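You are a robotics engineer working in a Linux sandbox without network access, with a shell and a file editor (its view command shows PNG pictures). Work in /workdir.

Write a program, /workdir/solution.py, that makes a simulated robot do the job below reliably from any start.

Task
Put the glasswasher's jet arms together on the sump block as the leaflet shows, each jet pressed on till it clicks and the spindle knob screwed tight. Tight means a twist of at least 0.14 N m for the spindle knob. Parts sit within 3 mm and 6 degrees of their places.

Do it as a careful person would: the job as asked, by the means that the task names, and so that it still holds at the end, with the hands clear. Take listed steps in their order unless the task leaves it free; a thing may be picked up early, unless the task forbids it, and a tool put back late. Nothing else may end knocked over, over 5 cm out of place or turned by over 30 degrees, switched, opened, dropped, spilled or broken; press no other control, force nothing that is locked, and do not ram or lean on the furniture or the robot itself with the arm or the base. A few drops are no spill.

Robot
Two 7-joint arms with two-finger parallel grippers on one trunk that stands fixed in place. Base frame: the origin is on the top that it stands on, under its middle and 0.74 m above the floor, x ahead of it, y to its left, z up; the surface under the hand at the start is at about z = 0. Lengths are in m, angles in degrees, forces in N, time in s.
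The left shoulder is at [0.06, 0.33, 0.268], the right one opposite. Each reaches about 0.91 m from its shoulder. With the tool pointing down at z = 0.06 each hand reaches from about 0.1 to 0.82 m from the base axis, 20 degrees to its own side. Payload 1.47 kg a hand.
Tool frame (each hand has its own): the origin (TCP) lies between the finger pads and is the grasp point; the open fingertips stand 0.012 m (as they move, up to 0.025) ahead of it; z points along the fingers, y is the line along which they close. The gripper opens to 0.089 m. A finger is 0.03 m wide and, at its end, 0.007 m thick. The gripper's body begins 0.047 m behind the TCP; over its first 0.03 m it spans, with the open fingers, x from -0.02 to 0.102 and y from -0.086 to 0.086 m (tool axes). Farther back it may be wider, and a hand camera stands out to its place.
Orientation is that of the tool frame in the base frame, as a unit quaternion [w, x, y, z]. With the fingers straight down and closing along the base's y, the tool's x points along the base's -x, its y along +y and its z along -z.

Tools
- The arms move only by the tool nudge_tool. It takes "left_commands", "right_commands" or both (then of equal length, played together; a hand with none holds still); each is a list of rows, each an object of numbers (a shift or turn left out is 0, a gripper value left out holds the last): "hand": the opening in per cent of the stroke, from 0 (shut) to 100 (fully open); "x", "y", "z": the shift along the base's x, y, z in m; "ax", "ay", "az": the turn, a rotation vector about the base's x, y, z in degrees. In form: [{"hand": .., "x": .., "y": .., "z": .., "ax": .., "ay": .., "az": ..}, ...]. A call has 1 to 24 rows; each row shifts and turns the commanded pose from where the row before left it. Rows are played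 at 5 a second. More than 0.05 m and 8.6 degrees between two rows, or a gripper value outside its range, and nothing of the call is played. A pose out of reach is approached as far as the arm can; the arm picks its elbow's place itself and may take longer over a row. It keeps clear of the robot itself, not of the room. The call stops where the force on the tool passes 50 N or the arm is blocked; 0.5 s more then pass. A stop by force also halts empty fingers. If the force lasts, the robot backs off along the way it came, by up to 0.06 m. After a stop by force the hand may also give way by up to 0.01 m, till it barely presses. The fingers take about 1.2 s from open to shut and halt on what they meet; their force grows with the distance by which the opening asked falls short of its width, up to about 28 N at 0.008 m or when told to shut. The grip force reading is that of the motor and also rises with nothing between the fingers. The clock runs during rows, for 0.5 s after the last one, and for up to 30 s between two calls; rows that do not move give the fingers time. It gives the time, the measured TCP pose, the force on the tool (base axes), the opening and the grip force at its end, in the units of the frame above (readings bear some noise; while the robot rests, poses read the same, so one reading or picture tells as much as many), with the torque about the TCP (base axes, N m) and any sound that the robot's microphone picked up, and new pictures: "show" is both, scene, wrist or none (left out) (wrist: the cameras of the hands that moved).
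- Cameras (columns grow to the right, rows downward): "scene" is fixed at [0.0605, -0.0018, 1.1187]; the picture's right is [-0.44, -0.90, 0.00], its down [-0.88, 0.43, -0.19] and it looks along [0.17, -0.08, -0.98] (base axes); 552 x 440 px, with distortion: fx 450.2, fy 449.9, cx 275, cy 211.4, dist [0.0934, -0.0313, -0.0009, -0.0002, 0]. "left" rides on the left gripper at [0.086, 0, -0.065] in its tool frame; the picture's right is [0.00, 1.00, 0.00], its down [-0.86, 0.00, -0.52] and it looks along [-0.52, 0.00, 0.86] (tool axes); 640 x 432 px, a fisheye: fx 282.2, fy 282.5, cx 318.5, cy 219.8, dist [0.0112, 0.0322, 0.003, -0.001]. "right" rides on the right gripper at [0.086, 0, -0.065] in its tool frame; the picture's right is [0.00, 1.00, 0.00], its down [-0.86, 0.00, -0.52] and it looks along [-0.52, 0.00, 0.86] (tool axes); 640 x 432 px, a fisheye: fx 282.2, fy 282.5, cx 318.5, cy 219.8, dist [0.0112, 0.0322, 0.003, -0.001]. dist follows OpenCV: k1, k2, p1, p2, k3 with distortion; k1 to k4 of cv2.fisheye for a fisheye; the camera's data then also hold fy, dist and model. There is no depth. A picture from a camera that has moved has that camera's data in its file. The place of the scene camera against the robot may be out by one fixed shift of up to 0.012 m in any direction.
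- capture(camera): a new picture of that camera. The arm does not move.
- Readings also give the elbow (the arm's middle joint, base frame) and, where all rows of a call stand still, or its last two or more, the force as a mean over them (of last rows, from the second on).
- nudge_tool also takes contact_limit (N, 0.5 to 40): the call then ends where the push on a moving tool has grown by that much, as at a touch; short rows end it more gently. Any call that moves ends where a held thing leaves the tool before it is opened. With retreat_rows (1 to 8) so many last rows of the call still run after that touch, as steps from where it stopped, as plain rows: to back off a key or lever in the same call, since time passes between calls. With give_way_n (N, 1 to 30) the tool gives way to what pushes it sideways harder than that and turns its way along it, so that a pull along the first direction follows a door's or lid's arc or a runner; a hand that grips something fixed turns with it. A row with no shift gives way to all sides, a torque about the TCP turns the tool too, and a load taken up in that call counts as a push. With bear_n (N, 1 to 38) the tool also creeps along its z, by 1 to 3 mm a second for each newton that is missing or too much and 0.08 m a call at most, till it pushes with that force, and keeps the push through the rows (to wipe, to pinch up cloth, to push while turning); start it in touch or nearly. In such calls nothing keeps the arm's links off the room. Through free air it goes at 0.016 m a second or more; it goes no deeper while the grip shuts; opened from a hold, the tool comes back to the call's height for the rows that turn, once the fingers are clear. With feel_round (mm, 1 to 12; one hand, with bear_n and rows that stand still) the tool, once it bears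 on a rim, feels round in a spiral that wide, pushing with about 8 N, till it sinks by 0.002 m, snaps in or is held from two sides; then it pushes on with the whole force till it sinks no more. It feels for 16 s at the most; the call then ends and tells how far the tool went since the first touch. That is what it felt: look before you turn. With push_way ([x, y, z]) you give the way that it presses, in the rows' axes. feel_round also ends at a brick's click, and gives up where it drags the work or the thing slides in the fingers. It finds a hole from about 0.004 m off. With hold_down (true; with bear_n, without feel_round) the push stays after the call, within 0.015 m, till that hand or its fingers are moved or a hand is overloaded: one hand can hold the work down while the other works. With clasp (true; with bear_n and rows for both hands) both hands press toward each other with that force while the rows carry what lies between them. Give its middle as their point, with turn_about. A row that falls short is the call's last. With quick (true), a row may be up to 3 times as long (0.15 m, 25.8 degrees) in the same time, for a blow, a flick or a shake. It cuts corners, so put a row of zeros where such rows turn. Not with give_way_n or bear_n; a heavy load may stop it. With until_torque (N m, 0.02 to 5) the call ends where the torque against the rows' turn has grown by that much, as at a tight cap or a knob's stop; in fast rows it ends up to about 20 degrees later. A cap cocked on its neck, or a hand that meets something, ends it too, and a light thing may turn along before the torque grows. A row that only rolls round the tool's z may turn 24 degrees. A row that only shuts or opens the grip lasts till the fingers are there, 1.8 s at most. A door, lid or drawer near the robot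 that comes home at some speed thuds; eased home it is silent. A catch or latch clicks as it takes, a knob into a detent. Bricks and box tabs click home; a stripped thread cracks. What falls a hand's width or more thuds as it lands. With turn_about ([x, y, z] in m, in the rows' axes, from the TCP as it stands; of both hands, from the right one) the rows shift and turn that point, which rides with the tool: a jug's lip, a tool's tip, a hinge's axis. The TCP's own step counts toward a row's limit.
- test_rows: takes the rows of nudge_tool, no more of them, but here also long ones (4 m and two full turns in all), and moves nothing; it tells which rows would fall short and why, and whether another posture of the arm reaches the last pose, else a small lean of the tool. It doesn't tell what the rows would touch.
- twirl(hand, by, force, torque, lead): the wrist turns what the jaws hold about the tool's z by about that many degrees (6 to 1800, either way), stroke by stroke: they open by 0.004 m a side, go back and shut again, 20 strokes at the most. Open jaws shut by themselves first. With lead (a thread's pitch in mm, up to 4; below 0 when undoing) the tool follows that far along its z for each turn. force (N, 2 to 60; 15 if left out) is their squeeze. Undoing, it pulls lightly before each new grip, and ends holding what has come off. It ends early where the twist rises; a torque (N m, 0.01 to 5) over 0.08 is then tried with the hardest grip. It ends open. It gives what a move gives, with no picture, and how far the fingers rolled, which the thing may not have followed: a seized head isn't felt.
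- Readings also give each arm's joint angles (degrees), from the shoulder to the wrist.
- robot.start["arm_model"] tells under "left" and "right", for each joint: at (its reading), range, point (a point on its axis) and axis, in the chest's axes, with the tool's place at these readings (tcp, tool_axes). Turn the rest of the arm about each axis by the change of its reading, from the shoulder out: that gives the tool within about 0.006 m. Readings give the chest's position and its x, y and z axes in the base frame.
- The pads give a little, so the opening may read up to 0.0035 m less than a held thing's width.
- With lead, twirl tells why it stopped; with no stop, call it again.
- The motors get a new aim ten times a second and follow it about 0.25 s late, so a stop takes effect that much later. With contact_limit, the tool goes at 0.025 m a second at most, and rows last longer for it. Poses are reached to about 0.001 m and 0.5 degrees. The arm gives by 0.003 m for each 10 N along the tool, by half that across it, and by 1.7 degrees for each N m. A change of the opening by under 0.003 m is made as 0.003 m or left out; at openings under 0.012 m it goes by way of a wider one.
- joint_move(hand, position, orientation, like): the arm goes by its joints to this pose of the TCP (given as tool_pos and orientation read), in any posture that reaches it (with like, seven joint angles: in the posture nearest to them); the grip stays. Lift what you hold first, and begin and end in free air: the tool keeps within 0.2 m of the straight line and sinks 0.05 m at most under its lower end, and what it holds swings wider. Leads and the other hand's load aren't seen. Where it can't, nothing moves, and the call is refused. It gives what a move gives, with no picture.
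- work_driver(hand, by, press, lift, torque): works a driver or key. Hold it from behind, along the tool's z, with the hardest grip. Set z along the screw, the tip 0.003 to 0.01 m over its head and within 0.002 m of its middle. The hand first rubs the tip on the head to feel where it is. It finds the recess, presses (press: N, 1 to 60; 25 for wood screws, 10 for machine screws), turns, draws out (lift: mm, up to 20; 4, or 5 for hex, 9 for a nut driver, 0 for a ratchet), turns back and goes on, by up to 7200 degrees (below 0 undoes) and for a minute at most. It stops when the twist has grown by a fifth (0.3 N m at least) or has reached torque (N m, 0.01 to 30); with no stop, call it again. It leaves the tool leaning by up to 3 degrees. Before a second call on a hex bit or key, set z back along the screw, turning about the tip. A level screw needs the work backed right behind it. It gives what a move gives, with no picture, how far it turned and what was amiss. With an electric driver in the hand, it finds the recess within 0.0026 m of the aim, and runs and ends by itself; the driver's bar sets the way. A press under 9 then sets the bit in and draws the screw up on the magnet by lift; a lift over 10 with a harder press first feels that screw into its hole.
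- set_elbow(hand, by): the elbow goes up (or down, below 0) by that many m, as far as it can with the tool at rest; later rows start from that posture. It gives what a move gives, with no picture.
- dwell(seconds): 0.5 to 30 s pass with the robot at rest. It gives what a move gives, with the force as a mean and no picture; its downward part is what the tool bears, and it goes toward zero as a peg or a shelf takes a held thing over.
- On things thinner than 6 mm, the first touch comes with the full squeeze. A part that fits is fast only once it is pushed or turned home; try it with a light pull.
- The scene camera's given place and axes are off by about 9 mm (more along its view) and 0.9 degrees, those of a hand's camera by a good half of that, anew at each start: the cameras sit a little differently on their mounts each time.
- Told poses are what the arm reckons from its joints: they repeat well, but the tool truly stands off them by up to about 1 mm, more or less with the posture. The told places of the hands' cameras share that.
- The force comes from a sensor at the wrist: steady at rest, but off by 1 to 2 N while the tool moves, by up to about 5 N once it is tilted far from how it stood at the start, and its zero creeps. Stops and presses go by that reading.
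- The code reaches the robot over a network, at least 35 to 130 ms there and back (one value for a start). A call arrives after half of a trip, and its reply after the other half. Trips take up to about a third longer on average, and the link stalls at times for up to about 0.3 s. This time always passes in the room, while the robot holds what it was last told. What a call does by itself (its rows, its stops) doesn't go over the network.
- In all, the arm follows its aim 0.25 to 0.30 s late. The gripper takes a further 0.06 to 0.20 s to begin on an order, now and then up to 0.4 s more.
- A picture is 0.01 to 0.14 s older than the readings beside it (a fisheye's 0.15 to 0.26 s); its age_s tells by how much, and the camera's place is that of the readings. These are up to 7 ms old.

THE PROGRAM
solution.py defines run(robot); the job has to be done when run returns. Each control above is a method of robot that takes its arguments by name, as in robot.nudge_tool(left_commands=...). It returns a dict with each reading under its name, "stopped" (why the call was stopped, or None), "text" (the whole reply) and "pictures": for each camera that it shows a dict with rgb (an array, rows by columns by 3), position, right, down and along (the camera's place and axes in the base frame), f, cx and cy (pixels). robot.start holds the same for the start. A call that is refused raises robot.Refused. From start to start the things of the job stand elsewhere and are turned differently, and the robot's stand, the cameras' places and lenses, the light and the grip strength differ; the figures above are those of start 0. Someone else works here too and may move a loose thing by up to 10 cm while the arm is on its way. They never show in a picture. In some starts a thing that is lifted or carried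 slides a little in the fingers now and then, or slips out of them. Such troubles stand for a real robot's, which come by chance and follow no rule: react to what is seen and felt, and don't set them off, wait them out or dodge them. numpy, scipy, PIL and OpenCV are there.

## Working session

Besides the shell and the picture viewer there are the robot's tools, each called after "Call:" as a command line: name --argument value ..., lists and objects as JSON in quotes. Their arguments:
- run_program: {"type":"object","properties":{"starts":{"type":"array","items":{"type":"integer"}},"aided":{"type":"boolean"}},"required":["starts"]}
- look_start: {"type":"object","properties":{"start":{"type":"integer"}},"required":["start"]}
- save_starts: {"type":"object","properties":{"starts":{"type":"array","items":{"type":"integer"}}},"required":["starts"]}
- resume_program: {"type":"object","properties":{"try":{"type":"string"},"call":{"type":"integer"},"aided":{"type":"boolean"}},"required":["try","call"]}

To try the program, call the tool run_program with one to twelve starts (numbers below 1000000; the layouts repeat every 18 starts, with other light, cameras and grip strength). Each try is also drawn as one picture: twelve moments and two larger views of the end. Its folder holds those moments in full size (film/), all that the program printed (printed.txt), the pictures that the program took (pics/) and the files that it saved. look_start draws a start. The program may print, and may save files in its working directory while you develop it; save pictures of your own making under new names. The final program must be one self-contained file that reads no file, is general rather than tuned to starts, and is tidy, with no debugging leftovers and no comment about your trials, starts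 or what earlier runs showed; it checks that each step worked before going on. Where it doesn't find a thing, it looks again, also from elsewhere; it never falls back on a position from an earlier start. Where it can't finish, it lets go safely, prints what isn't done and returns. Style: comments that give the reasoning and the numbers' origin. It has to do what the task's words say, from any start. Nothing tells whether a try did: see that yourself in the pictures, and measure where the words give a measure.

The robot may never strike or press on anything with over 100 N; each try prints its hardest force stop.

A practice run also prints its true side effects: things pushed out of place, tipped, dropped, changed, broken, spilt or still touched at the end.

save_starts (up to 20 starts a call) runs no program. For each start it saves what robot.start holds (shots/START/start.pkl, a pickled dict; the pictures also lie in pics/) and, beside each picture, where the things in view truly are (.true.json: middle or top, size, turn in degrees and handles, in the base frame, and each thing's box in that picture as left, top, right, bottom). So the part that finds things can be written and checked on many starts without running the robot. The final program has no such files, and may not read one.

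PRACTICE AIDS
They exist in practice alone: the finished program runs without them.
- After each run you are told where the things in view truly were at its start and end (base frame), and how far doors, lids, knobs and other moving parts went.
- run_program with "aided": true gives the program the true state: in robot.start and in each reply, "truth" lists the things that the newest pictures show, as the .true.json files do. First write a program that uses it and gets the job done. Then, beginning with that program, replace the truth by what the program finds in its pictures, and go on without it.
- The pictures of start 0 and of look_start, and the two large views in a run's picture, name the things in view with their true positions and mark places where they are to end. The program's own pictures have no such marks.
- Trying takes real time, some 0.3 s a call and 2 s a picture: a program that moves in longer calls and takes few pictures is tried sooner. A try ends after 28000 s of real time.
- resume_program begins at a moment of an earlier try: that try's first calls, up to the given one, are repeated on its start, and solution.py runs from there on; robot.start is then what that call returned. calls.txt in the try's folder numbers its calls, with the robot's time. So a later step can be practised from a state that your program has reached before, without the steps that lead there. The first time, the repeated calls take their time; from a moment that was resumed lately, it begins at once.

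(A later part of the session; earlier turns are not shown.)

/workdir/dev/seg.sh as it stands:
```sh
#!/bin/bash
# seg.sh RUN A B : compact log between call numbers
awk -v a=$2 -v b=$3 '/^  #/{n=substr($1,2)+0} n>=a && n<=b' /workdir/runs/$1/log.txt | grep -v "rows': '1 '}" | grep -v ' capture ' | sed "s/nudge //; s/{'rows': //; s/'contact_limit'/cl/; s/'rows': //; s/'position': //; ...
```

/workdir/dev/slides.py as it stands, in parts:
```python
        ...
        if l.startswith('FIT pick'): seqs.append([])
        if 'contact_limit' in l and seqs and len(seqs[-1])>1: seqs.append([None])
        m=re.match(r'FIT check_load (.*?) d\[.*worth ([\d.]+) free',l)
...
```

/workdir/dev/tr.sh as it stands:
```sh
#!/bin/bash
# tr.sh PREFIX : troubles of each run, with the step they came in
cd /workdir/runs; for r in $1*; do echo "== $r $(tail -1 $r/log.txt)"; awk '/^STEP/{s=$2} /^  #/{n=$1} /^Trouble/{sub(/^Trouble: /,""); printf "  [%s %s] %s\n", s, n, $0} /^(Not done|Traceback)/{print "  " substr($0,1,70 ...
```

Call:
run_program --starts '[85,89,82,73,68,69,70,72,74,76,78,79]' --aided true

```text
start 85: the program ran to its end; ended at 876 s after 752 calls; force stops 0; side effects: none; picture: runs/030_start85/film.png
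truly, at the start (base frame, m): filter middle [0.376, -0.566, 0.025], turned -16.0 degrees; overflow pipe middle [0.381, -0.645, 0.026], turned -24.0 degrees; slip ring middle [0.179, -0.122, 0.005], turned -157.0 degrees; slip ring middle [0.245, -0.091, 0.005], turned 36.0 degrees; wash arm middle [0.473, 0.183, 0.014], turned 73.0 degrees; spacer middle [0.307, -0.623, 0.011], turned -100.0 degrees; rinse arm middle [0.243, 0.081, 0.011], turned 82.0 degrees; blue jet middle [0.304, -0.038, 0.009], turned 171.0 degrees; blue jet middle [0.346, -0.134, 0.009], turned 53.0 degrees; blue jet middle [0.397, -0.327, 0.009], turned -149.0 degrees; blue jet middle [0.154, -0.296, 0.009], turned 111.0 degrees; blue jet middle [0.368, 0.137, 0.009], turned 161.0 degrees; blue jet middle [0.326, 0.042, 0.009], turned 134.0 degrees; red jet middle [0.247, -0.166, 0.009], turned 141.0 degrees; red jet middle [0.2, -0.479, 0.009], turned -100.0 degrees; spindle knob middle [0.103, -0.455, 0.008], turned -95.0 degrees
truly, at the end (base frame, m): filter middle [0.275, -0.386, 0.033], turned 84.0 degrees; overflow pipe middle [0.275, -0.25, 0.034], turned -44.0 degrees; slip ring middle [0.179, -0.122, 0.005], turned -157.0 degrees; wash arm middle [0.275, -0.318, 0.089], turned 86.0 degrees; spacer middle [0.275, -0.318, 0.106], turned -48.0 degrees; rinse arm middle [0.275, -0.318, 0.128], turned 1.0 degrees; blue jet middle [0.279, -0.27, 0.104], turned -154.0 degrees; blue jet middle [0.281, -0.234, 0.104], turned 111.0 degrees; blue jet middle [0.269, -0.402, 0.104], turned 112.0 degrees; blue jet middle [0.284, -0.198, 0.104], turned -97.0 degrees; blue jet middle [0.267, -0.438, 0.104], turned 7.0 degrees; blue jet middle [0.272, -0.366, 0.104], turned -12.0 degrees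; red jet middle [0.375, -0.316, 0.14], turned 121.0 degrees; red jet middle [0.175, -0.319, 0.141], turned -9.0 degrees; spindle knob middle [0.209, -0.599, 0.008], turned -85.0 degrees; sump block middle [0.275, -0.318, 0.078], turned -90.0 degrees

start 89: the program ran to its end; ended at 953 s after 704 calls; force stops 0; side effects: none; picture: runs/030_start89/film.png
truly, at the start (base frame, m): filter middle [0.19, -0.256, 0.025], turned 136.0 degrees; overflow pipe middle [0.32, -0.619, 0.026], turned 30.0 degrees; slip ring middle [0.533, 0.153, 0.005], turned -112.0 degrees; slip ring middle [0.37, -0.104, 0.005], turned -153.0 degrees; wash arm middle [0.413, 0.251, 0.014], turned 85.0 degrees; spacer middle [0.173, -0.422, 0.011], turned -118.0 degrees; rinse arm middle [0.137, 0.172, 0.011], turned -147.0 degrees; blue jet middle [0.475, 0.011, 0.009], turned -105.0 degrees; blue jet middle [0.24, -0.111, 0.009], turned 89.0 degrees; blue jet middle [0.433, 0.068, 0.009], turned 33.0 degrees; blue jet middle [0.319, -0.083, 0.009], turned -75.0 degrees; blue jet middle [0.214, -0.175, 0.009], turned -145.0 degrees; blue jet middle [0.071, -0.128, 0.009], turned 72.0 degrees; red jet middle [0.374, -0.525, 0.009], turned 162.0 degrees; red jet middle [0.268, -0.58, 0.009], turned -109.0 degrees; spindle knob middle [0.433, -0.395, 0.008], turned 61.0 degrees
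truly, at the end (base frame, m): filter middle [0.326, -0.336, 0.033], turned 45.0 degrees; overflow pipe middle [0.326, -0.2, 0.034], turned 18.0 degrees; slip ring middle [0.324, -0.268, 0.136], turned -103.0 degrees; wash arm middle [0.325, -0.267, 0.089], turned 90.0 degrees; spacer middle [0.325, -0.268, 0.106], turned -60.0 degrees; rinse arm middle [0.325, -0.268, 0.128], turned 0.0 degrees; blue jet middle [0.326, -0.351, 0.104], turned 120.0 degrees; blue jet middle [0.325, -0.219, 0.104], turned 129.0 degrees; blue jet middle [0.325, -0.183, 0.104], turned 73.0 degrees; blue jet middle [0.326, -0.315, 0.104], turned -75.0 degrees; blue jet middle [0.326, -0.387, 0.104], turned 77.0 degrees; blue jet middle [0.325, -0.147, 0.104], turned 93.0 degrees; red jet middle [0.425, -0.269, 0.14], turned -171.0 degrees; red jet middle [0.225, -0.267, 0.14], turned -60.0 degrees; spindle knob middle [0.325, -0.267, 0.149], turned 91.0 degrees

start 82: the program ran to its end; ended at 1022 s after 768 calls; force stops 0; side effects: none; picture: runs/030_start82/film.png
truly, at the start (base frame, m): filter middle [0.246, -0.439, 0.025], turned -92.0 degrees; overflow pipe middle [0.387, -0.375, 0.026], turned -2.0 degrees; slip ring middle [0.132, 0.019, 0.005], turned -93.0 degrees; slip ring middle [0.11, 0.222, 0.005], turned 21.0 degrees; wash arm middle [0.414, 0.336, 0.014], turned -86.0 degrees; spacer middle [0.18, -0.561, 0.011], turned -82.0 degrees; rinse arm middle [0.226, 0.294, 0.011], turned -92.0 degrees; blue jet middle [0.32, 0.031, 0.009], turned 112.0 degrees; blue jet middle [0.346, 0.155, 0.009], turned -26.0 degrees; blue jet middle [0.327, -0.242, 0.009], turned -24.0 degrees; blue jet middle [0.22, 0.021, 0.009], turned 86.0 degrees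; blue jet middle [0.061, -0.167, 0.009], turned 66.0 degrees; blue jet middle [0.352, -0.062, 0.009], turned 5.0 degrees; red jet middle [0.115, -0.125, 0.009], turned -140.0 degrees; red jet middle [0.233, -0.516, 0.009], turned 107.0 degrees; spindle knob middle [0.169, -0.444, 0.008], turned 127.0 degrees
truly, at the end (base frame, m): filter middle [0.225, -0.235, 0.033], turned -102.0 degrees; overflow pipe middle [0.226, -0.1, 0.034], turned -51.0 degrees; slip ring middle [0.11, 0.222, 0.005], turned 21.0 degrees; wash arm middle [0.225, -0.168, 0.089], turned -90.0 degrees; spacer middle [0.18, -0.561, 0.011], turned -82.0 degrees; rinse arm middle [0.226, 0.294, 0.011], turned -92.0 degrees; blue jet middle [0.32, 0.031, 0.009], turned 112.0 degrees; blue jet middle [0.54, 0.21, 0.009], turned 54.0 degrees; blue jet middle [0.327, -0.242, 0.009], turned -24.0 degrees; blue jet middle [0.22, 0.021, 0.009], turned 86.0 degrees; blue jet middle [0.225, -0.12, 0.104], turned 10.0 degrees; blue jet middle [0.225, -0.216, 0.104], turned 45.0 degrees; red jet middle [0.115, -0.125, 0.009], turned -140.0 degrees; red jet middle [0.233, -0.516, 0.009], turned 107.0 degrees; spindle knob middle [0.169, -0.444, 0.008], turned 127.0 degrees

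start 73: the program ran to its end; ended at 1098 s after 817 calls; force stops 0; side effects: none; picture: runs/030_start73/film.png
truly, at the start (base frame, m): filter middle [0.405, -0.444, 0.025], turned 139.0 degrees; overflow pipe middle [0.293, -0.37, 0.026], turned -96.0 degrees; slip ring middle [0.364, -0.02, 0.005], turned -92.0 degrees; slip ring middle [0.424, 0.053, 0.005], turned 126.0 degrees; wash arm middle [0.459, 0.344, 0.014], turned -94.0 degrees; spacer middle [0.242, -0.317, 0.011], turned -22.0 degrees; rinse arm middle [0.33, 0.27, 0.011], turned -101.0 degrees; blue jet middle [0.176, 0.026, 0.009], turned -111.0 degrees; blue jet middle [0.424, -0.06, 0.009], turned 112.0 degrees; blue jet middle [0.217, -0.22, 0.009], turned -116.0 degrees; blue jet middle [0.209, 0.176, 0.009], turned -24.0 degrees; blue jet middle [0.083, -0.139, 0.009], turned -125.0 degrees; red jet middle [0.418, -0.158, 0.009], turned -58.0 degrees; red jet middle [0.128, -0.18, 0.009], turned 155.0 degrees; spindle knob middle [0.174, -0.44, 0.008], turned -131.0 degrees; jet arm leaflet middle [0.585, -0.135, 0.133], turned -86.0 degrees
truly, at the end (base frame, m): filter middle [0.325, -0.236, 0.033], turned -128.0 degrees; overflow pipe middle [0.324, -0.099, 0.034], turned -144.0 degrees; slip ring middle [0.325, -0.168, 0.136], turned 86.0 degrees; wash arm middle [0.325, -0.168, 0.089], turned 90.0 degrees; spacer middle [0.325, -0.167, 0.106], turned -92.0 degrees; rinse arm middle [0.325, -0.167, 0.128], turned -1.0 degrees; blue jet middle [0.325, -0.12, 0.104], turned -92.0 degrees; blue jet middle [0.325, -0.216, 0.104], turned 162.0 degrees; blue jet middle [0.325, -0.084, 0.104], turned 76.0 degrees; blue jet middle [0.325, -0.252, 0.104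], turned -5.0 degrees; blue jet middle [0.325, -0.048, 0.104], turned 106.0 degrees; blue jet middle [0.325, -0.288, 0.104], turned -112.0 degrees; red jet middle [0.425, -0.168, 0.14], turned -86.0 degrees; red jet middle [0.225, -0.166, 0.14], turned 55.0 degrees; spindle knob middle [0.325, -0.167, 0.149], turned -76.0 degrees

start 68: the program ran to its end; ended at 852 s after 603 calls; force stops 0; side effects: none; picture: runs/030_start68/film.png
truly, at the start (base frame, m): filter middle [0.364, -0.46, 0.025], turned -147.0 degrees; overflow pipe middle [0.421, -0.168, 0.026], turned 153.0 degrees; slip ring middle [0.296, 0.141, 0.005], turned 54.0 degrees; slip ring middle [0.294, -0.022, 0.005], turned -89.0 degrees; wash arm middle [0.476, 0.311, 0.014], turned 114.0 degrees; spacer middle [0.252, -0.35, 0.011], turned -120.0 degrees; rinse arm middle [0.205, 0.278, 0.011], turned -85.0 degrees; blue jet middle [0.122, -0.146, 0.009], turned -5.0 degrees; blue jet middle [0.409, 0.001, 0.009], turned 179.0 degrees; blue jet middle [0.427, -0.262, 0.009], turned 17.0 degrees; blue jet middle [0.412, 0.148, 0.009], turned 78.0 degrees; blue jet middle [0.212, -0.255, 0.009], turned 72.0 degrees; blue jet middle [0.442, 0.069, 0.009], turned 67.0 degrees; red jet middle [0.287, -0.544, 0.009], turned -62.0 degrees; red jet middle [0.231, -0.063, 0.009], turned 99.0 degrees; spindle knob middle [0.39, -0.323, 0.008], turned 33.0 degrees
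truly, at the end (base frame, m): filter middle [0.325, -0.236, 0.033], turned -67.0 degrees; overflow pipe middle [0.325, -0.1, 0.034], turned 73.0 degrees; slip ring middle [0.325, -0.167, 0.136], turned 4.0 degrees; wash arm middle [0.325, -0.168, 0.089], turned 90.0 degrees; spacer middle [0.325, -0.168, 0.106], turned -112.0 degrees; rinse arm middle [0.325, -0.168, 0.128], turned 0.0 degrees; blue jet middle [0.325, -0.288, 0.104], turned 15.0 degrees; blue jet middle [0.325, -0.216, 0.104], turned -132.0 degrees; blue jet middle [0.325, -0.12, 0.104], turned 86.0 degrees; blue jet middle [0.325, -0.084, 0.104], turned 18.0 degrees; blue jet middle [0.325, -0.048, 0.104], turned -77.0 degrees; blue jet middle [0.325, -0.252, 0.104], turned 107.0 degrees; red jet middle [0.425, -0.168, 0.14], turned -23.0 degrees; red jet middle [0.225, -0.167, 0.14], turned -62.0 degrees; spindle knob middle [0.325, -0.168, 0.149], turned 57.0 degrees

start 69: the program ran to its end; ended at 1669 s after 1121 calls; force stops 0; side effects: none; picture: runs/030_start69/film.png
truly, at the start (base frame, m): filter middle [0.131, -0.135, 0.025], turned -115.0 degrees; overflow pipe middle [0.323, -0.37, 0.026], turned -48.0 degrees; slip ring middle [0.306, 0.042, 0.005], turned 174.0 degrees; slip ring middle [0.292, 0.121, 0.005], turned 78.0 degrees; wash arm middle [0.441, 0.308, 0.014], turned -71.0 degrees; spacer middle [0.171, -0.288, 0.011], turned 92.0 degrees; rinse arm middle [0.148, 0.085, 0.011], turned -76.0 degrees; blue jet middle [0.253, 0.192, 0.009], turned -42.0 degrees; blue jet middle [0.247, 0.015, 0.009], turned -69.0 degrees; blue jet middle [0.309, -0.023, 0.009], turned 144.0 degrees; blue jet middle [0.359, 0.058, 0.009], turned 96.0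 degrees; blue jet middle [0.411, 0.092, 0.009], turned -23.0 degrees; blue jet middle [0.158, -0.207, 0.009], turned 20.0 degrees; red jet middle [0.373, -0.203, 0.009], turned -102.0 degrees; red jet middle [0.215, -0.344, 0.009], turned 63.0 degrees; spindle knob middle [0.293, -0.532, 0.008], turned -102.0 degrees
truly, at the end (base frame, m): filter middle [0.275, -0.236, 0.033], turned 156.0 degrees; overflow pipe middle [0.275, -0.1, 0.034], turned -100.0 degrees; slip ring middle [0.275, -0.167, 0.136], turned 28.0 degrees; wash arm middle [0.275, -0.168, 0.089], turned -95.0 degrees; spacer middle [0.275, -0.167, 0.106], turned -58.0 degrees; rinse arm middle [0.275, -0.167, 0.128], turned -179.0 degrees; blue jet middle [0.263, -0.287, 0.104], turned -26.0 degrees; blue jet middle [0.267, -0.251, 0.104], turned -65.0 degrees; blue jet middle [0.283, -0.084, 0.104], turned 130.0 degrees; blue jet middle [0.27, -0.216, 0.104], turned 130.0 degrees; blue jet middle [0.279, -0.12, 0.104], turned -58.0 degrees; blue jet middle [0.286, -0.048, 0.104], turned 47.0 degrees; red jet middle [0.375, -0.166, 0.14], turned -117.0 degrees; red jet middle [0.175, -0.169, 0.14], turned -34.0 degrees; spindle knob middle [0.275, -0.167, 0.149], turned 128.0 degrees

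start 70: the program ran to its end; ended at 1881 s after 1211 calls; force stops 0; side effects: none; picture: runs/030_start70/film.png
truly, at the start (base frame, m): filter middle [0.144, -0.171, 0.025], turned 159.0 degrees; overflow pipe middle [0.21, -0.157, 0.026], turned -165.0 degrees; slip ring middle [0.16, -0.014, 0.005], turned -129.0 degrees; slip ring middle [0.286, 0.3, 0.005], turned -109.0 degrees; wash arm middle [0.422, 0.17, 0.014], turned 94.0 degrees; spacer middle [0.33, -0.329, 0.011], turned 150.0 degrees; rinse arm middle [0.105, 0.192, 0.011], turned -31.0 degrees; blue jet middle [0.432, -0.266, 0.009], turned 6.0 degrees; blue jet middle [0.162, 0.057, 0.009], turned 9.0 degrees; blue jet middle [0.456, -0.199, 0.009], turned 166.0 degrees; blue jet middle [0.372, -0.015, 0.009], turned 16.0 degrees; blue jet middle [0.433, -0.066, 0.009], turned -10.0 degrees; blue jet middle [0.156, -0.067, 0.009], turned -5.0 degrees; red jet middle [0.193, -0.443, 0.009], turned -150.0 degrees; red jet middle [0.346, -0.376, 0.009], turned 50.0 degrees; spindle knob middle [0.341, -0.504, 0.008], turned 97.0 degrees
truly, at the end (base frame, m): filter middle [0.325, -0.235, 0.033], turned 59.0 degrees; overflow pipe middle [0.325, -0.1, 0.034], turned 115.0 degrees; slip ring middle [0.326, -0.168, 0.136], turned -112.0 degrees; wash arm middle [0.326, -0.168, 0.089], turned 83.0 degrees; spacer middle [0.325, -0.168, 0.106], turned -124.0 degrees; rinse arm middle [0.325, -0.168, 0.128], turned 0.0 degrees; blue jet middle [0.331, -0.12, 0.104], turned 73.0 degrees; blue jet middle [0.312, -0.287, 0.104], turned 11.0 degrees; blue jet middle [0.335, -0.084, 0.104], turned -156.0 degrees; blue jet middle [0.316, -0.251, 0.104], turned 100.0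 degrees; blue jet middle [0.32, -0.215, 0.104], turned 34.0 degrees; blue jet middle [0.339, -0.048, 0.104], turned -19.0 degrees; red jet middle [0.225, -0.168, 0.14], turned -110.0 degrees; red jet middle [0.425, -0.167, 0.14], turned 47.0 degrees; spindle knob middle [0.325, -0.167, 0.149], turned -2.0 degrees

start 72: the program ran to its end; ended at 983 s after 721 calls; force stops 0; side effects: none; picture: runs/030_start72/film.png
truly, at the start (base frame, m): filter middle [0.221, -0.498, 0.025], turned -133.0 degrees; overflow pipe middle [0.207, -0.087, 0.026], turned 68.0 degrees; slip ring middle [0.463, 0.136, 0.005], turned -168.0 degrees; slip ring middle [0.152, -0.084, 0.005], turned -115.0 degrees; wash arm middle [0.399, 0.279, 0.014], turned -90.0 degrees; spacer middle [0.434, -0.355, 0.011], turned 149.0 degrees; rinse arm middle [0.302, 0.332, 0.011], turned -96.0 degrees; blue jet middle [0.442, -0.17, 0.009], turned 25.0 degrees; blue jet middle [0.378, 0.032, 0.009], turned 113.0 degrees; blue jet middle [0.294, 0.139, 0.009], turned 133.0 degrees; blue jet middle [0.229, 0.207, 0.009], turned 94.0 degrees; blue jet middle [0.064, -0.085, 0.009], turned -17.0 degrees; blue jet middle [0.587, 0.217, 0.009], turned 114.0 degrees; red jet middle [0.419, -0.102, 0.009], turned 79.0 degrees; red jet middle [0.224, -0.387, 0.009], turned -75.0 degrees; spindle knob middle [0.154, -0.204, 0.008], turned 27.0 degrees
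truly, at the end (base frame, m): filter middle [0.324, -0.236, 0.033], turned -23.0 degrees; overflow pipe middle [0.325, -0.1, 0.034], turned 77.0 degrees; slip ring middle [0.325, -0.168, 0.136], turned -145.0 degrees; wash arm middle [0.325, -0.168, 0.089], turned -90.0 degrees; spacer middle [0.325, -0.168, 0.106], turned -145.0 degrees; rinse arm middle [0.325, -0.168, 0.128], turned 180.0 degrees; blue jet middle [0.325, -0.12, 0.104], turned 98.0 degrees; blue jet middle [0.325, -0.216, 0.104], turned 157.0 degrees; blue jet middle [0.325, -0.252, 0.104], turned 163.0 degrees; blue jet middle [0.326, -0.048, 0.104], turned 115.0 degrees; blue jet middle [0.325, -0.288, 0.104], turned 122.0 degrees; blue jet middle [0.325, -0.084, 0.104], turned 36.0 degrees; red jet middle [0.425, -0.168, 0.14], turned -11.0 degrees; red jet middle [0.225, -0.168, 0.14], turned -50.0 degrees; spindle knob middle [0.325, -0.168, 0.149], turned -93.0 degrees

start 74: the program ran to its end; ended at 517 s after 362 calls; force stops 0; side effects: none; picture: runs/030_start74/film.png
truly, at the start (base frame, m): filter middle [0.215, -0.342, 0.025], turned 130.0 degrees; overflow pipe middle [0.419, -0.435, 0.026], turned 52.0 degrees; slip ring middle [0.161, 0.205, 0.005], turned 75.0 degrees; slip ring middle [0.098, -0.064, 0.005], turned -2.0 degrees; wash arm middle [0.56, 0.297, 0.014], turned 64.0 degrees; spacer middle [0.368, -0.372, 0.011], turned -35.0 degrees; rinse arm middle [0.368, 0.315, 0.011], turned 65.0 degrees; blue jet middle [0.296, -0.017, 0.009], turned -155.0 degrees; blue jet middle [0.187, -0.155, 0.009], turned 30.0 degrees; blue jet middle [0.365, 0.062, 0.009], turned -13.0 degrees; blue jet middle [0.219, -0.016, 0.009], turned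 -44.0 degrees; blue jet middle [0.327, 0.164, 0.009], turned 95.0 degrees; blue jet middle [0.441, -0.204, 0.009], turned -33.0 degrees; red jet middle [0.221, -0.409, 0.009], turned 154.0 degrees; red jet middle [0.192, -0.108, 0.009], turned -36.0 degrees; spindle knob middle [0.328, -0.424, 0.008], turned -15.0 degrees
truly, at the end (base frame, m): filter middle [0.325, -0.236, 0.033], turned 68.0 degrees; overflow pipe middle [0.325, -0.1, 0.034], turned 13.0 degrees; slip ring middle [0.161, 0.205, 0.005], turned 75.0 degrees; slip ring middle [0.324, -0.167, 0.071], turned -62.0 degrees; wash arm middle [0.53, 0.039, 0.014], turned 6.0 degrees; spacer middle [0.368, -0.372, 0.011], turned -35.0 degrees; rinse arm middle [0.368, 0.315, 0.011], turned 65.0 degrees; blue jet middle [0.51, 0.42, 0.009], turned -80.0 degrees; blue jet middle [0.187, -0.155, 0.009], turned 30.0 degrees; blue jet middle [0.365, 0.062, 0.009], turned -13.0 degrees; blue jet middle [0.219, -0.016, 0.009], turned -44.0 degrees; blue jet middle [0.327, 0.164, 0.009], turned 95.0 degrees; blue jet middle [0.441, -0.204, 0.009], turned -33.0 degrees; red jet middle [0.221, -0.409, 0.009], turned 154.0 degrees; red jet middle [0.192, -0.108, 0.009], turned -36.0 degrees; spindle knob middle [0.328, -0.424, 0.008], turned -15.0 degrees

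start 76: the program ran to its end; ended at 1198 s after 1001 calls; force stops 0; side effects: none; picture: runs/030_start76/film.png
truly, at the start (base frame, m): filter middle [0.439, -0.162, 0.025], turned -172.0 degrees; overflow pipe middle [0.3, -0.074, 0.026], turned 4.0 degrees; slip ring middle [0.33, -0.004, 0.005], turned -155.0 degrees; slip ring middle [0.213, 0.005, 0.005], turned -6.0 degrees; wash arm middle [0.439, 0.212, 0.014], turned -90.0 degrees; spacer middle [0.223, -0.407, 0.011], turned 171.0 degrees; rinse arm middle [0.258, 0.288, 0.011], turned 72.0 degrees; blue jet middle [0.379, 0.029, 0.009], turned 64.0 degrees; blue jet middle [0.362, -0.054, 0.009], turned 14.0 degrees; blue jet middle [0.129, -0.116, 0.009], turned -35.0 degrees; blue jet middle [0.35, 0.149, 0.009], turned -4.0 degrees; blue jet middle [0.412, -0.083, 0.009], turned -15.0 degrees; blue jet middle [0.207, -0.248, 0.009], turned -121.0 degrees; red jet middle [0.206, -0.475, 0.009], turned 67.0 degrees; red jet middle [0.361, -0.521, 0.009], turned 160.0 degrees; spindle knob middle [0.162, -0.26, 0.008], turned -105.0 degrees
truly, at the end (base frame, m): filter middle [0.325, -0.286, 0.033], turned -132.0 degrees; overflow pipe middle [0.325, -0.15, 0.034], turned -105.0 degrees; slip ring middle [0.325, -0.218, 0.136], turned -66.0 degrees; wash arm middle [0.325, -0.218, 0.089], turned -91.0 degrees; spacer middle [0.325, -0.218, 0.106], turned 177.0 degrees; rinse arm middle [0.325, -0.217, 0.128], turned 0.0 degrees; blue jet middle [0.326, -0.17, 0.104], turned 100.0 degrees; blue jet middle [0.324, -0.302, 0.104], turned 64.0 degrees; blue jet middle [0.323, -0.338, 0.104], turned 162.0 degrees; blue jet middle [0.327, -0.134, 0.104], turned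 -66.0 degrees; blue jet middle [0.325, -0.266, 0.104], turned 35.0 degrees; blue jet middle [0.328, -0.098, 0.104], turned 88.0 degrees; red jet middle [0.225, -0.217, 0.14], turned 106.0 degrees; red jet middle [0.425, -0.218, 0.14], turned -169.0 degrees; spindle knob middle [0.119, 0.12, 0.014], turned -2.0 degrees

start 78: the program ran to its end; ended at 1000 s after 803 calls; force stops 0; side effects: none; picture: runs/030_start78/film.png
truly, at the start (base frame, m): filter middle [0.53, -0.538, 0.025], turned -137.0 degrees; overflow pipe middle [0.217, -0.581, 0.026], turned -107.0 degrees; slip ring middle [0.277, 0.034, 0.005], turned 43.0 degrees; slip ring middle [0.212, 0.154, 0.005], turned 19.0 degrees; wash arm middle [0.42, 0.312, 0.014], turned 79.0 degrees; spacer middle [0.303, -0.378, 0.011], turned 36.0 degrees; rinse arm middle [0.336, 0.248, 0.011], turned -91.0 degrees; blue jet middle [0.443, -0.188, 0.009], turned -161.0 degrees; blue jet middle [0.45, 0.056, 0.009], turned -10.0 degrees; blue jet middle [0.229, -0.027, 0.009], turned -7.0 degrees; blue jet middle [0.174, -0.07, 0.009], turned -142.0 degrees; blue jet middle [0.442, -0.059, 0.009], turned 135.0 degrees; blue jet middle [0.159, 0.065, 0.009], turned 164.0 degrees; red jet middle [0.431, -0.348, 0.009], turned -77.0 degrees; red jet middle [0.125, -0.266, 0.009], turned -145.0 degrees; spindle knob middle [0.522, -0.438, 0.008], turned 125.0 degrees
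truly, at the end (base frame, m): filter middle [0.325, -0.286, 0.033], turned -58.0 degrees; overflow pipe middle [0.326, -0.15, 0.034], turned -107.0 degrees; slip ring middle [0.212, 0.154, 0.005], turned 19.0 degrees; wash arm middle [0.325, -0.218, 0.089], turned -88.0 degrees; spacer middle [0.324, -0.218, 0.106], turned 177.0 degrees; rinse arm middle [0.325, -0.217, 0.128], turned 0.0 degrees; blue jet middle [0.323, -0.17, 0.104], turned -100.0 degrees; blue jet middle [0.321, -0.098, 0.104], turned -59.0 degrees; blue jet middle [0.327, -0.302, 0.104], turned 25.0 degrees; blue jet middle [0.328, -0.338, 0.104], turned 62.0 degrees; blue jet middle [0.326, -0.266, 0.104], turned -173.0 degrees; blue jet middle [0.322, -0.134, 0.104], turned 175.0 degrees; red jet middle [0.425, -0.218, 0.14], turned -73.0 degrees; red jet middle [0.05, -0.236, 0.009], turned -142.0 degrees; spindle knob middle [0.522, -0.438, 0.008], turned 125.0 degrees

start 79: the program ran to its end; ended at 989 s after 694 calls; force stops 0; side effects: none; picture: runs/030_start79/film.png
truly, at the start (base frame, m): filter middle [0.352, -0.478, 0.025], turned -101.0 degrees; overflow pipe middle [0.18, -0.236, 0.026], turned -118.0 degrees; slip ring middle [0.495, 0.308, 0.005], turned 54.0 degrees; slip ring middle [0.122, -0.137, 0.005], turned -172.0 degrees; wash arm middle [0.409, 0.28, 0.014], turned -82.0 degrees; spacer middle [0.379, -0.353, 0.011], turned 44.0 degrees; rinse arm middle [0.314, 0.28, 0.011], turned -83.0 degrees; blue jet middle [0.11, 0.125, 0.009], turned 131.0 degrees; blue jet middle [0.172, 0.121, 0.009], turned 129.0 degrees; blue jet middle [0.214, -0.023, 0.009], turned 75.0 degrees; blue jet middle [0.089, -0.046, 0.009], turned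 -125.0 degrees; blue jet middle [0.265, -0.014, 0.009], turned 66.0 degrees; blue jet middle [0.38, 0.072, 0.009], turned 155.0 degrees; red jet middle [0.188, -0.088, 0.009], turned 41.0 degrees; red jet middle [0.422, -0.209, 0.009], turned -31.0 degrees; spindle knob middle [0.444, -0.281, 0.008], turned 3.0 degrees
truly, at the end (base frame, m): filter middle [0.326, -0.235, 0.033], turned -11.0 degrees; overflow pipe middle [0.325, -0.1, 0.034], turned -78.0 degrees; slip ring middle [0.325, -0.167, 0.136], turned 170.0 degrees; wash arm middle [0.325, -0.168, 0.089], turned -89.0 degrees; spacer middle [0.325, -0.167, 0.106], turned 84.0 degrees; rinse arm middle [0.325, -0.168, 0.128], turned -1.0 degrees; blue jet middle [0.327, -0.288, 0.104], turned 161.0 degrees; blue jet middle [0.326, -0.252, 0.104], turned 141.0 degrees; blue jet middle [0.324, -0.12, 0.104], turned 106.0 degrees; blue jet middle [0.323, -0.048, 0.104], turned -4.0 degrees; blue jet middle [0.326, -0.216, 0.104], turned -22.0 degrees; blue jet middle [0.324, -0.084, 0.104], turned 108.0 degrees; red jet middle [0.225, -0.167, 0.14], turned 170.0 degrees; red jet middle [0.425, -0.169, 0.14], turned -56.0 degrees; spindle knob middle [0.325, -0.167, 0.149], turned 48.0 degrees
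```

```bash
cd /workdir; dev/tr.sh 030 | cut -c1-120
```

```text
== 030_start68 cpu 34
== 030_start69 cpu 174
  [1 #73] the filter is not where it was.
  [15 #740] the knob has jammed on the thread.
  [15 #816] no spindle knob is to be seen.
  [15 #892] no spindle knob is to be seen.
  [15 #968] no spindle knob is to be seen.
  [15 #1043] no spindle knob is to be seen.
  [15 #1119] no spindle knob is to be seen.
  Not done: fit the spindle knob, square the wash arm, square the rinse 
== 030_start70 cpu 173
  [3 #132] the wash arm is no longer between the fingers.
  [11 #504] the rinse arm is no longer between the fingers.
  [11 #587] the rinse arm sits askew in the fingers.
  [15 #829] the knob does not get tight.
  [15 #905] no spindle knob is to be seen.
  [15 #981] no spindle knob is to be seen.
  [15 #1057] no hand can take the part.
  [15 #1133] no spindle knob is to be seen.
  [15 #1209] no spindle knob is to be seen.
  Not done: fit the spindle knob, square the wash arm, square the rinse 
== 030_start72 cpu 45
  [3 #127] the red jet is no longer between the fingers.
== 030_start73 cpu 45
  [1 #71] the filter is not where it was.
== 030_start74 cpu 54
  [3 #155] the wash arm is no longer between the fingers.
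  [3 #206] the wash arm is no longer between the fingers.
  [3 #244] no hand can take the part.
  [3 #283] no hand can take the part.
  [3 #322] no hand can take the part.
  [3 #361] no hand can take the part.
  Not done: fit the wash arm, fit the blue jet, fit the blue jet, fit th
== 030_start76 cpu 56
  [3 #174] the wash arm is no longer between the fingers.
  [15 #733] the knob does not get tight.
  [15 #778] the spindle knob is not where it was.
  [15 #823] the spindle knob is not where it was.
  [15 #868] the spindle knob is not where it was.
  [15 #913] the spindle knob is not where it was.
  [15 #989] the spindle knob sits askew in the fingers.
  Not done: fit the spindle knob, square the wash arm, square the rinse 
== 030_start78 cpu 64
  [3 #132] the red jet is no longer between the fingers.
  [3 #176] the wash arm is not where it was.
  [13 #611] no hand can take the part.
  [13 #650] no hand can take the part.
  [13 #688] no hand can take the part.
  [13 #726] no hand can take the part.
  [13 #764] no hand can take the part.
  [13 #802] no hand can take the part.
  Not done: fit the red jet, fit the slip ring, fit the spindle knob, sq
== 030_start79 cpu 37
  [square #634] the rinse arm does not stay in its place.
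== 030_start82 cpu 58
  [4 #194] the left hand was held up on its way.
  [4 #264] the blue jet cannot be brought to its seat.
  [6 #440] the left hand was held up on its way.
  [6 #504] the left hand was held up on its way.
  [6 #567] the left hand was held up on its way.
  [6 #630] the left hand was held up on its way.
  [6 #693] the left hand was held up on its way.
  [6 #758] the left hand was held up on its way.
  Not done: fit the blue jet, fit the blue jet, fit the blue jet, fit th
== 030_start85 cpu 45
  [13 #561] no hand reaches the red jet.
  [13 #599] no hand reaches the red jet.
  [13 #637] no hand reaches the red jet.
  [13 #675] no hand reaches the red jet.
  [13 #713] no hand reaches the red jet.
  [13 #751] no hand reaches the red jet.
  Not done: fit the red jet, fit the slip ring, fit the spindle knob, sq
== 030_start89 cpu 39
  [15 #596] the spindle is not where it was.
```

```bash
cd /workdir; for s in 68 72 73 79 89 69 70 76; do echo == $s; awk '/^STEP 15/{f=1} f&&/twirl/{if(!d){print p2; print p1; d=1}; print} /^  #/{p2=p1;p1=$0} /^Trouble/&&d{exit}' runs/030_start$s/log.txt | grep -v TEXT | sed "s/{'by.*1.25}//; s/'rows': //; s/'contact_limit'/cl/; s/'fingers rolled'/rolled/; s/, / /g" | cut -c1-200; done
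```

```text
== 68
  #554 nudge r {'1 x+16.2 y+9.1 z-15'} -> [324.4 -168.1 187.9] F[0.0 0.1 -0.3] T[-0.03 -0.01 0.01] w28.8 g28 t648  
  #555 nudge r {cl: 4 '1 z-15'} -> [325.0 -167.7 175.5] F[2.6 1.3 -0.2] T[-0.04 -0.06 0.0] w28.8 g28 t650 row 1: TOUCH 
  #556 twirl r  -> [325.3 -167.0 171.2] F[0.3 0.3 0.2] T[-0.06 0.04 0.01] w42.5 g0 t714  {rolled: 1100.0 'strokes': 7}
  #557 twirl r  -> [324.9 -167.5 167.9] F[-0.1 0.1 -0.2] T[-0.03 -0.01 0.01] w43.2 g0 t776  {rolled: 900.0 'strokes': 6}
  #558 twirl r  -> [324.9 -166.7 168.2] F[0.1 0.0 0.5] T[-0.02 0.01 0.01] w42.8 g0 t801 the twist at the wrist rose to the torque asked for {rolled: 133.0 'strokes': 3}
== 72
  #671 nudge r {'1 x+17.2 y+10.2 z-15'} -> [325.7 -167.4 187.8] F[-0.1 0.0 0.1] T[0.0 -0.01 0.02] w28.5 g28 t777  
  #672 nudge r {cl: 4 '1 z-15'} -> [325.5 -167.5 175.8] F[-0.2 -0.2 0.9] T[0.01 -0.02 0.03] w28.5 g28 t778 row 1: TOUCH 
  #673 twirl r  -> [324.5 -167.2 172.9] F[0.3 -0.3 0.5] T[0.03 0.05 0.01] w42.5 g0 t843  {rolled: 1100.0 'strokes': 7}
  #674 twirl r  -> [324.8 -167.5 170.0] F[-0.1 -0.4 -0.1] T[0.04 -0.01 0.02] w43.3 g0 t906  {rolled: 900.0 'strokes': 6}
  #675 twirl r  -> [324.7 -167.8 169.1] F[0.1 -0.3 0.5] T[0.04 0.03 0.02] w42.9 g0 t931 the twist at the wrist rose to the torque asked for {rolled: 133.0 'strokes': 3}
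== 73
  #781 nudge r {'1 x+17.7 y+10.2 z-15'} -> [325.7 -167.2 189.2] F[0.1 0.7 -0.2] T[-0.12 0.03 -0.01] w28.5 g28 t906  
  #782 nudge r {cl: 4 '1 z-15'} -> [326.0 -166.7 175.8] F[0.3 0.9 -0.1] T[-0.12 0.08 0.0] w28.5 g28 t908 row 1: TOUCH 
  #783 twirl r  -> [325.0 -167.4 171.0] F[0.4 0.9 -0.6] T[-0.15 0.07 -0.01] w43.3 g0 t972  {rolled: 1100.0 'strokes': 7}
  #784 twirl r  -> [324.5 -167.2 167.9] F[0.4 0.8 -0.7] T[-0.14 0.06 -0.01] w42.2 g0 t1033  {rolled: 900.0 'strokes': 6}
  #785 twirl r  -> [324.7 -167.4 167.4] F[0.5 0.9 -0.8] T[-0.16 0.08 -0.01] w42.6 g0 t1058 the twist at the wrist rose to the torque asked for {rolled: 134.0 'strokes': 3}
== 79
  #567 nudge r {'1 x+17.6 y+10.5 z-15'} -> [325.6 -167.3 188.2] F[-0.1 0.1 0.4] T[-0.03 -0.02 0.0] w27.9 g28 t686  
  #568 nudge r {cl: 4 '1 z-15'} -> [325.0 -167.3 175.8] F[0.4 0.2 0.8] T[-0.03 0.05 0.02] w27.9 g28 t688 row 1: TOUCH 
  #569 twirl r  -> [325.4 -167.7 171.6] F[-0.2 0.8 0.1] T[-0.11 -0.03 0.0] w42.2 g0 t754  {rolled: 1100.0 'strokes': 7}
  #570 twirl r  -> [325.1 -166.6 168.5] F[-0.2 0.6 0.2] T[-0.1 -0.02 0.0] w42.2 g0 t816  {rolled: 900.0 'strokes': 6}
  #571 twirl r  -> [324.9 -167.9 167.7] F[0.2 0.6 0.8] T[-0.1 0.04 0.0] w42.8 g0 t841 the twist at the wrist rose to the torque asked for {rolled: 132.0 'strokes': 3}
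== 89
  #660 nudge r {'1 x+19.1 y+3.2 z-15'} -> [324.5 -268.7 187.5] F[0.3 -0.2 -0.2] T[0.01 0.04 -0.02] w28.4 g28 t757  
  #661 nudge r {cl: 4 '1 z-15'} -> [325.1 -267.6 175.6] F[0.4 0.5 0.1] T[-0.07 0.05 -0.01] w28.4 g28 t758 row 1: TOUCH 
  #662 twirl r  -> [325.2 -267.4 171.6] F[0.4 0.3 -0.1] T[-0.06 0.06 -0.02] w42.5 g0 t823  {rolled: 1090.0 'strokes': 7}
  #663 twirl r  -> [324.7 -267.4 168.0] F[0.1 0.5 0.0] T[-0.08 0.02 -0.02] w43.1 g0 t885  {rolled: 900.0 'strokes': 6}
  #664 twirl r  -> [325.1 -267.4 167.5] F[0.3 0.3 -0.1] T[-0.06 0.05 -0.01] w42.9 g0 t910 the twist at the wrist rose to the torque asked for {rolled: 132.0 'strokes': 3}
== 69
  #736 nudge r {'1 x+16.7 y+10.1 z-15'} -> [274.7 -166.8 187.4] F[-0.4 0.2 -0.4] T[-0.03 -0.05 0.01] w28.7 g28 t883  
  #737 nudge r {cl: 4 '1 z-15'} -> [275.4 -166.7 182.2] F[0.2 -0.9 0.8] T[-0.14 0.08 -0.03] w28.7 g28 t884 row 1: TOUCH 
  #738 twirl r  -> [274.9 -167.2 179.7] F[0.1 0.0 0.2] T[0.0 0.01 0.01] w42.9 g0 t950  {rolled: 1100.0 'strokes': 7}
  #739 twirl r  -> [274.6 -167.1 176.8] F[0.3 -0.2 -0.1] T[0.03 0.04 0.01] w43.6 g0 t1014  {rolled: 900.0 'strokes': 6}
  #740 twirl r  -> [274.7 -166.8 175.6] F[0.1 0.1 0.1] T[-0.01 0.01 0.0] w42.9 g0 t1051 the twist at the wrist rose to the torque asked for {rolled: 308.0 'strokes': 4}
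== 70
  #822 nudge r {'1 x+16.9 y+10.5 z-15'} -> [325.2 -167.1 187.6] F[0.4 0.0 0.4] T[0.01 0.04 -0.03] w28.7 g28 t952  
  #823 nudge r {cl: 4 '1 z-15'} -> [325.4 -166.9 182.5] F[0.4 0.1 0.0] T[-0.01 0.05 -0.02] w28.7 g28 t954 row 1: TOUCH 
  #824 twirl r  -> [324.9 -166.8 178.5] F[0.6 0.3 0.9] T[-0.01 0.06 -0.03] w15.7 g28 t975 the grip shut on nothing {rolled: 200.0 'strokes': 2}
  #825 twirl r  -> [325.1 -167.0 177.2] F[0.6 -0.2 0.5] T[0.04 0.07 -0.03] w24.4 g0 t1036  {rolled: 1080.0 'strokes': 7}
  #826 twirl r  -> [325.4 -167.0 177.4] F[0.8 0.2 0.2] T[-0.02 0.1 -0.03] w24.9 g0 t1096  {rolled: 900.0 'strokes': 6}
  #827 twirl r  -> [325.2 -167.7 176.9] F[0.6 0.3 0.4] T[-0.04 0.06 -0.03] w24.9 g0 t1166  {rolled: 1080.0 'strokes': 7}
  #828 twirl r  -> [325.1 -167.6 176.8] F[0.4 0.0 0.1] T[0.0 0.03 -0.03] w24.9 g0 t1226  {rolled: 900.0 'strokes': 6}
  #829 twirl r  -> [325.7 -166.7 176.4] F[1.1 0.4 1.8] T[-0.05 0.05 -0.04] w24.9 g0 t1286  {rolled: 900.0 'strokes': 6}
== 76
  #726 nudge l {'1 x+9.5 y-16.6 z-15'} -> [325.8 -217.4 187.6] F[0.2 0.4 0.0] T[-0.07 0.04 0.0] w28.8 g28 t811  
  #727 nudge l {cl: 4 '1 z-15'} -> [325.1 -217.8 182.4] F[0.9 -2.4 -1.1] T[-0.22 0.01 0.0] w28.8 g28 t812 row 1: TOUCH 
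  #728 twirl l  -> [331.2 -214.9 181.8] F[0.0 0.8 0.3] T[-0.12 0.0 0.0] w0.0 g23 t833 the grip shut on nothing {'heard': 'thud' rolled: 170.0 'strokes': 2}
  #729 twirl l  -> [331.2 -214.9 181.9] F[0.0 0.8 0.3] T[-0.11 0.01 0.0] w0.0 g23 t836 the jaws are shut and hold nothing {rolled: 0.0 'strokes': 0}
  #730 twirl l  -> [331.2 -214.9 181.8] F[0.1 1.0 0.3] T[-0.13 0.01 0.0] w0.0 g23 t838 the jaws are shut and hold nothing {rolled: 0.0 'strokes': 0}
  #731 twirl l  -> [331.2 -214.9 181.9] F[0.0 0.9 0.3] T[-0.13 0.0 0.0] w0.0 g23 t840 the jaws are shut and hold nothing {rolled: 0.0 'strokes': 0}
  #732 twirl l  -> [331.2 -214.9 181.9] F[0.1 0.9 0.2] T[-0.13 0.01 0.0] w0.0 g23 t842 the jaws are shut and hold nothing {rolled: 0.0 'strokes': 0}
  #733 twirl l  -> [331.2 -214.9 181.8] F[0.1 0.9 0.3] T[-0.11 0.01 -0.01] w0.0 g23 t844 the jaws are shut and hold nothing {rolled: 0.0 'strokes': 0}
```

```bash
cd /workdir; for a in "70 127 132" "70 498 504" "74 149 155" "74 200 206" "76 168 174" "72 121 127" "78 126 132"; do set -- $a; echo "== $1"; W=150 dev/seg.sh 030_start$1 $2 $3 | grep -v "^FIT\|^STEP\|^PICK"; done
```

```text
== 70
 #129 l 1 x+0.5 y-0.3 z-39.1 az+0.1 -> [422.7 169.6 55.2] F[0.3 0.3 -0.4] w55.7 g0 
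 #130 l {cl: 5 1 z-27.9 -> [422.7 169.6 26.5] F[0.0 0.0 -0.3] w55.7 g0 
 #131 l 1 hand=0 -> [422.6 169.6 26.6] F[-0.3 0.1 0.4] w44.1 g28 
 #132 l 7 z+263.2 -> [421.9 169.4 157.9] F[0.2 0.3 -0.4] w17.7 g1 row 4: the held thing left the tool 
Trouble: the wash arm is no longer between the fingers.
== 70
 #501 r 2 x-11.7 y+6.8 z-45.1 az+0.1 -> [109.6 189.4 53.5] F[0.4 0.6 0.7] w43.5 g0 
 #502 r {cl: 5 1 x-5.3 y+3.2 z-22.9 -> [104.0 191.9 30.2] F[0.7 0.7 0.9] w43.5 g0 
 #503 r 1 hand=0 -> [104.7 192.0 30.3] F[0.8 0.8 1.1] w22.0 g28 
 #504 r 7 x+59.7 y-35.8 z+259.7 -> [163.8 155.5 289.7] F[0.4 0.7 -0.5] w22.0 g28 
Trouble: the rinse arm is no longer between the fingers.
== 74
 #151 l 1 x+1.5 y-0.1 z-39.1 az+0.2 -> [560.4 297.1 55.7] F[0.2 -0.4 -0.4] w56.0 g0 
 #152 l {cl: 5 1 z-27.9 -> [560.4 297.2 27.2] F[-0.3 -0.3 0.0] w56.0 g0 
 #153 l 1 hand=0 -> [560.5 297.4 27.2] F[-0.3 -0.5 0.0] w43.9 g27 
 #154 l 7 z+263.2 -> [560.2 296.7 290.3] F[0.0 -0.2 -2.2] w43.9 g27 
 #155 joint l {[0.324 -0.169 0.29] -> [544.9 144.5 293.0] F[-3.3 -8.0 -0.5] w6.5 g2 stopped: the held thing left the tool {heard: thud
Trouble: the wash arm is no longer between the fingers.
== 74
 #202 l 1 x+1.1 y-0.3 z-39.1 az+0.1 -> [561.6 198.0 55.0] F[0.4 -0.3 -0.1] w56.0 g0 
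 #203 l {cl: 5 1 z-27.9 -> [562.1 197.9 27.5] F[0.2 -0.1 0.0] w56.0 g0 
 #204 l 1 hand=0 -> [562.2 197.9 27.4] F[0.8 -0.4 -0.3] w43.9 g28 
 #205 l 7 x-0.1 z+263.2 -> [560.9 197.9 290.1] F[-0.3 -0.2 -2.4] w43.9 g28 
 #206 joint l {[0.324 -0.168 0.29] -> [495.8 13.7 291.8] F[-4.5 -6.3 -0.4] w15.1 g1 stopped: the held thing left the tool {heard: thud
Trouble: the wash arm is no longer between the fingers.
== 76
 #171 l 1 x+1.1 y-0.7 z-39.1 az+0.2 -> [439.4 210.6 55.7] F[-0.2 0.4 0.8] w55.2 g0 
 #172 l {cl: 5 1 z-27.9 -> [439.3 210.3 26.9] F[-0.1 0.4 0.5] w55.2 g0 
 #173 l 1 hand=0 -> [439.3 210.3 26.9] F[-0.3 -0.1 0.6] w44.0 g28 
 #174 l 7 z+263.2 -> [439.7 210.5 177.6] F[0.2 0.5 0.6] w8.0 g1 row 5: the held thing left the tool 
Trouble: the wash arm is no longer between the fingers.
== 72
 #124 r 2 x-10.9 y+3.2 z-47.9 -> [229.0 -389.5 51.5] F[-0.1 0.0 0.4] w27.8 g0 
 #125 r {cl: 5 1 x-5.1 y+1.8 z-20.1 -> [224.3 -387.9 30.6] F[0.2 0.3 -0.2] w27.8 g0 
 #126 r 1 hand=0 -> [224.3 -387.7 30.7] F[0.4 -0.1 0.0] w0.0 g23 
 #127 r 7 x+65.3 y-23.8 z+259.3 -> [289.3 -411.7 290.1] F[0.3 0.0 0.2] w0.0 g22 
Trouble: the red jet is no longer between the fingers.
== 78
 #129 l 2 x-19.4 y-16.1 z-47.9 -> [140.5 -252.8 51.5] F[0.4 0.0 0.1] w21.6 g0 
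 #130 l {cl: 5 1 x-7.7 y-6.5 z-20.1 -> [133.4 -259.0 32.1] F[0.4 0.0 0.1] w21.6 g0 
 #131 l 1 hand=0 -> [133.5 -259.0 31.9] F[0.7 0.0 0.1] w0.0 g23 
 #132 l 8 x+98.9 y+83 z+257.9 -> [232.4 -175.0 289.5] F[0.5 -0.2 -0.2] w0.0 g23 
Trouble: the red jet is no longer between the fingers.
```

```bash
cd /workdir; for r in runs/018* runs/024* runs/029* runs/030*; do awk -v r=$r '/^STEP/{s=$0} /^PICK/{p=$2" "$3} /left the tool/{print r, s, "|", p, "|", $1,$2,$3, $(NF-9),$(NF-8)}' $r/log.txt; done | cut -c1-150; grep -h "^PICK" runs/030*/log.txt | awk '{print $2,$3}' | sort | uniq -c; grep -c "has slid" runs/030*/log.txt | tr '\n' ' '
```

```text
runs/018_start54 STEP 11 rinse arm 0 |  | #848 joint r t1022 stopped:
runs/018_start60 STEP 3 wash arm 0 |  | #231 nudge l g1 t266
runs/018_start60 STEP 7 blue jet -0.084 |  | #776 joint r the held
runs/018_start65 STEP 3 wash arm 0 |  | #154 nudge l row 4:
runs/018_start65 STEP 7 blue jet -0.084 |  | #409 joint r t444 stopped:
runs/030_start70 STEP 3 wash arm 0 | wash arm | #132 nudge l g1 t174
runs/030_start74 STEP 3 wash arm 0 | wash arm | #155 joint l t213 stopped:
runs/030_start74 STEP 3 wash arm 0 | wash arm | #206 joint l t286 stopped:
runs/030_start76 STEP 3 wash arm 0 | wash arm | #174 nudge l g1 t219
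     75 blue jet
      3 filter left
     11 filter right
     12 overflow pipe
     27 red jet
     13 rinse arm
     20 slip ring
      3 spacer left
     10 spacer right
     19 spindle knob
     16 wash arm
runs/030_start68/log.txt:0 runs/030_start69/log.txt:0 runs/030_start70/log.txt:0 runs/030_start72/log.txt:0 runs/030_start73/log.txt:0 runs/030_start74/log.txt:0 runs/030_start76/log.txt:0 runs/030_start78/log.txt:0 runs/030_start79/log.txt:0 runs/030_start82/log.txt:0 runs/030_start85/log.txt:0 runs/030_start89/log.txt:0 
```

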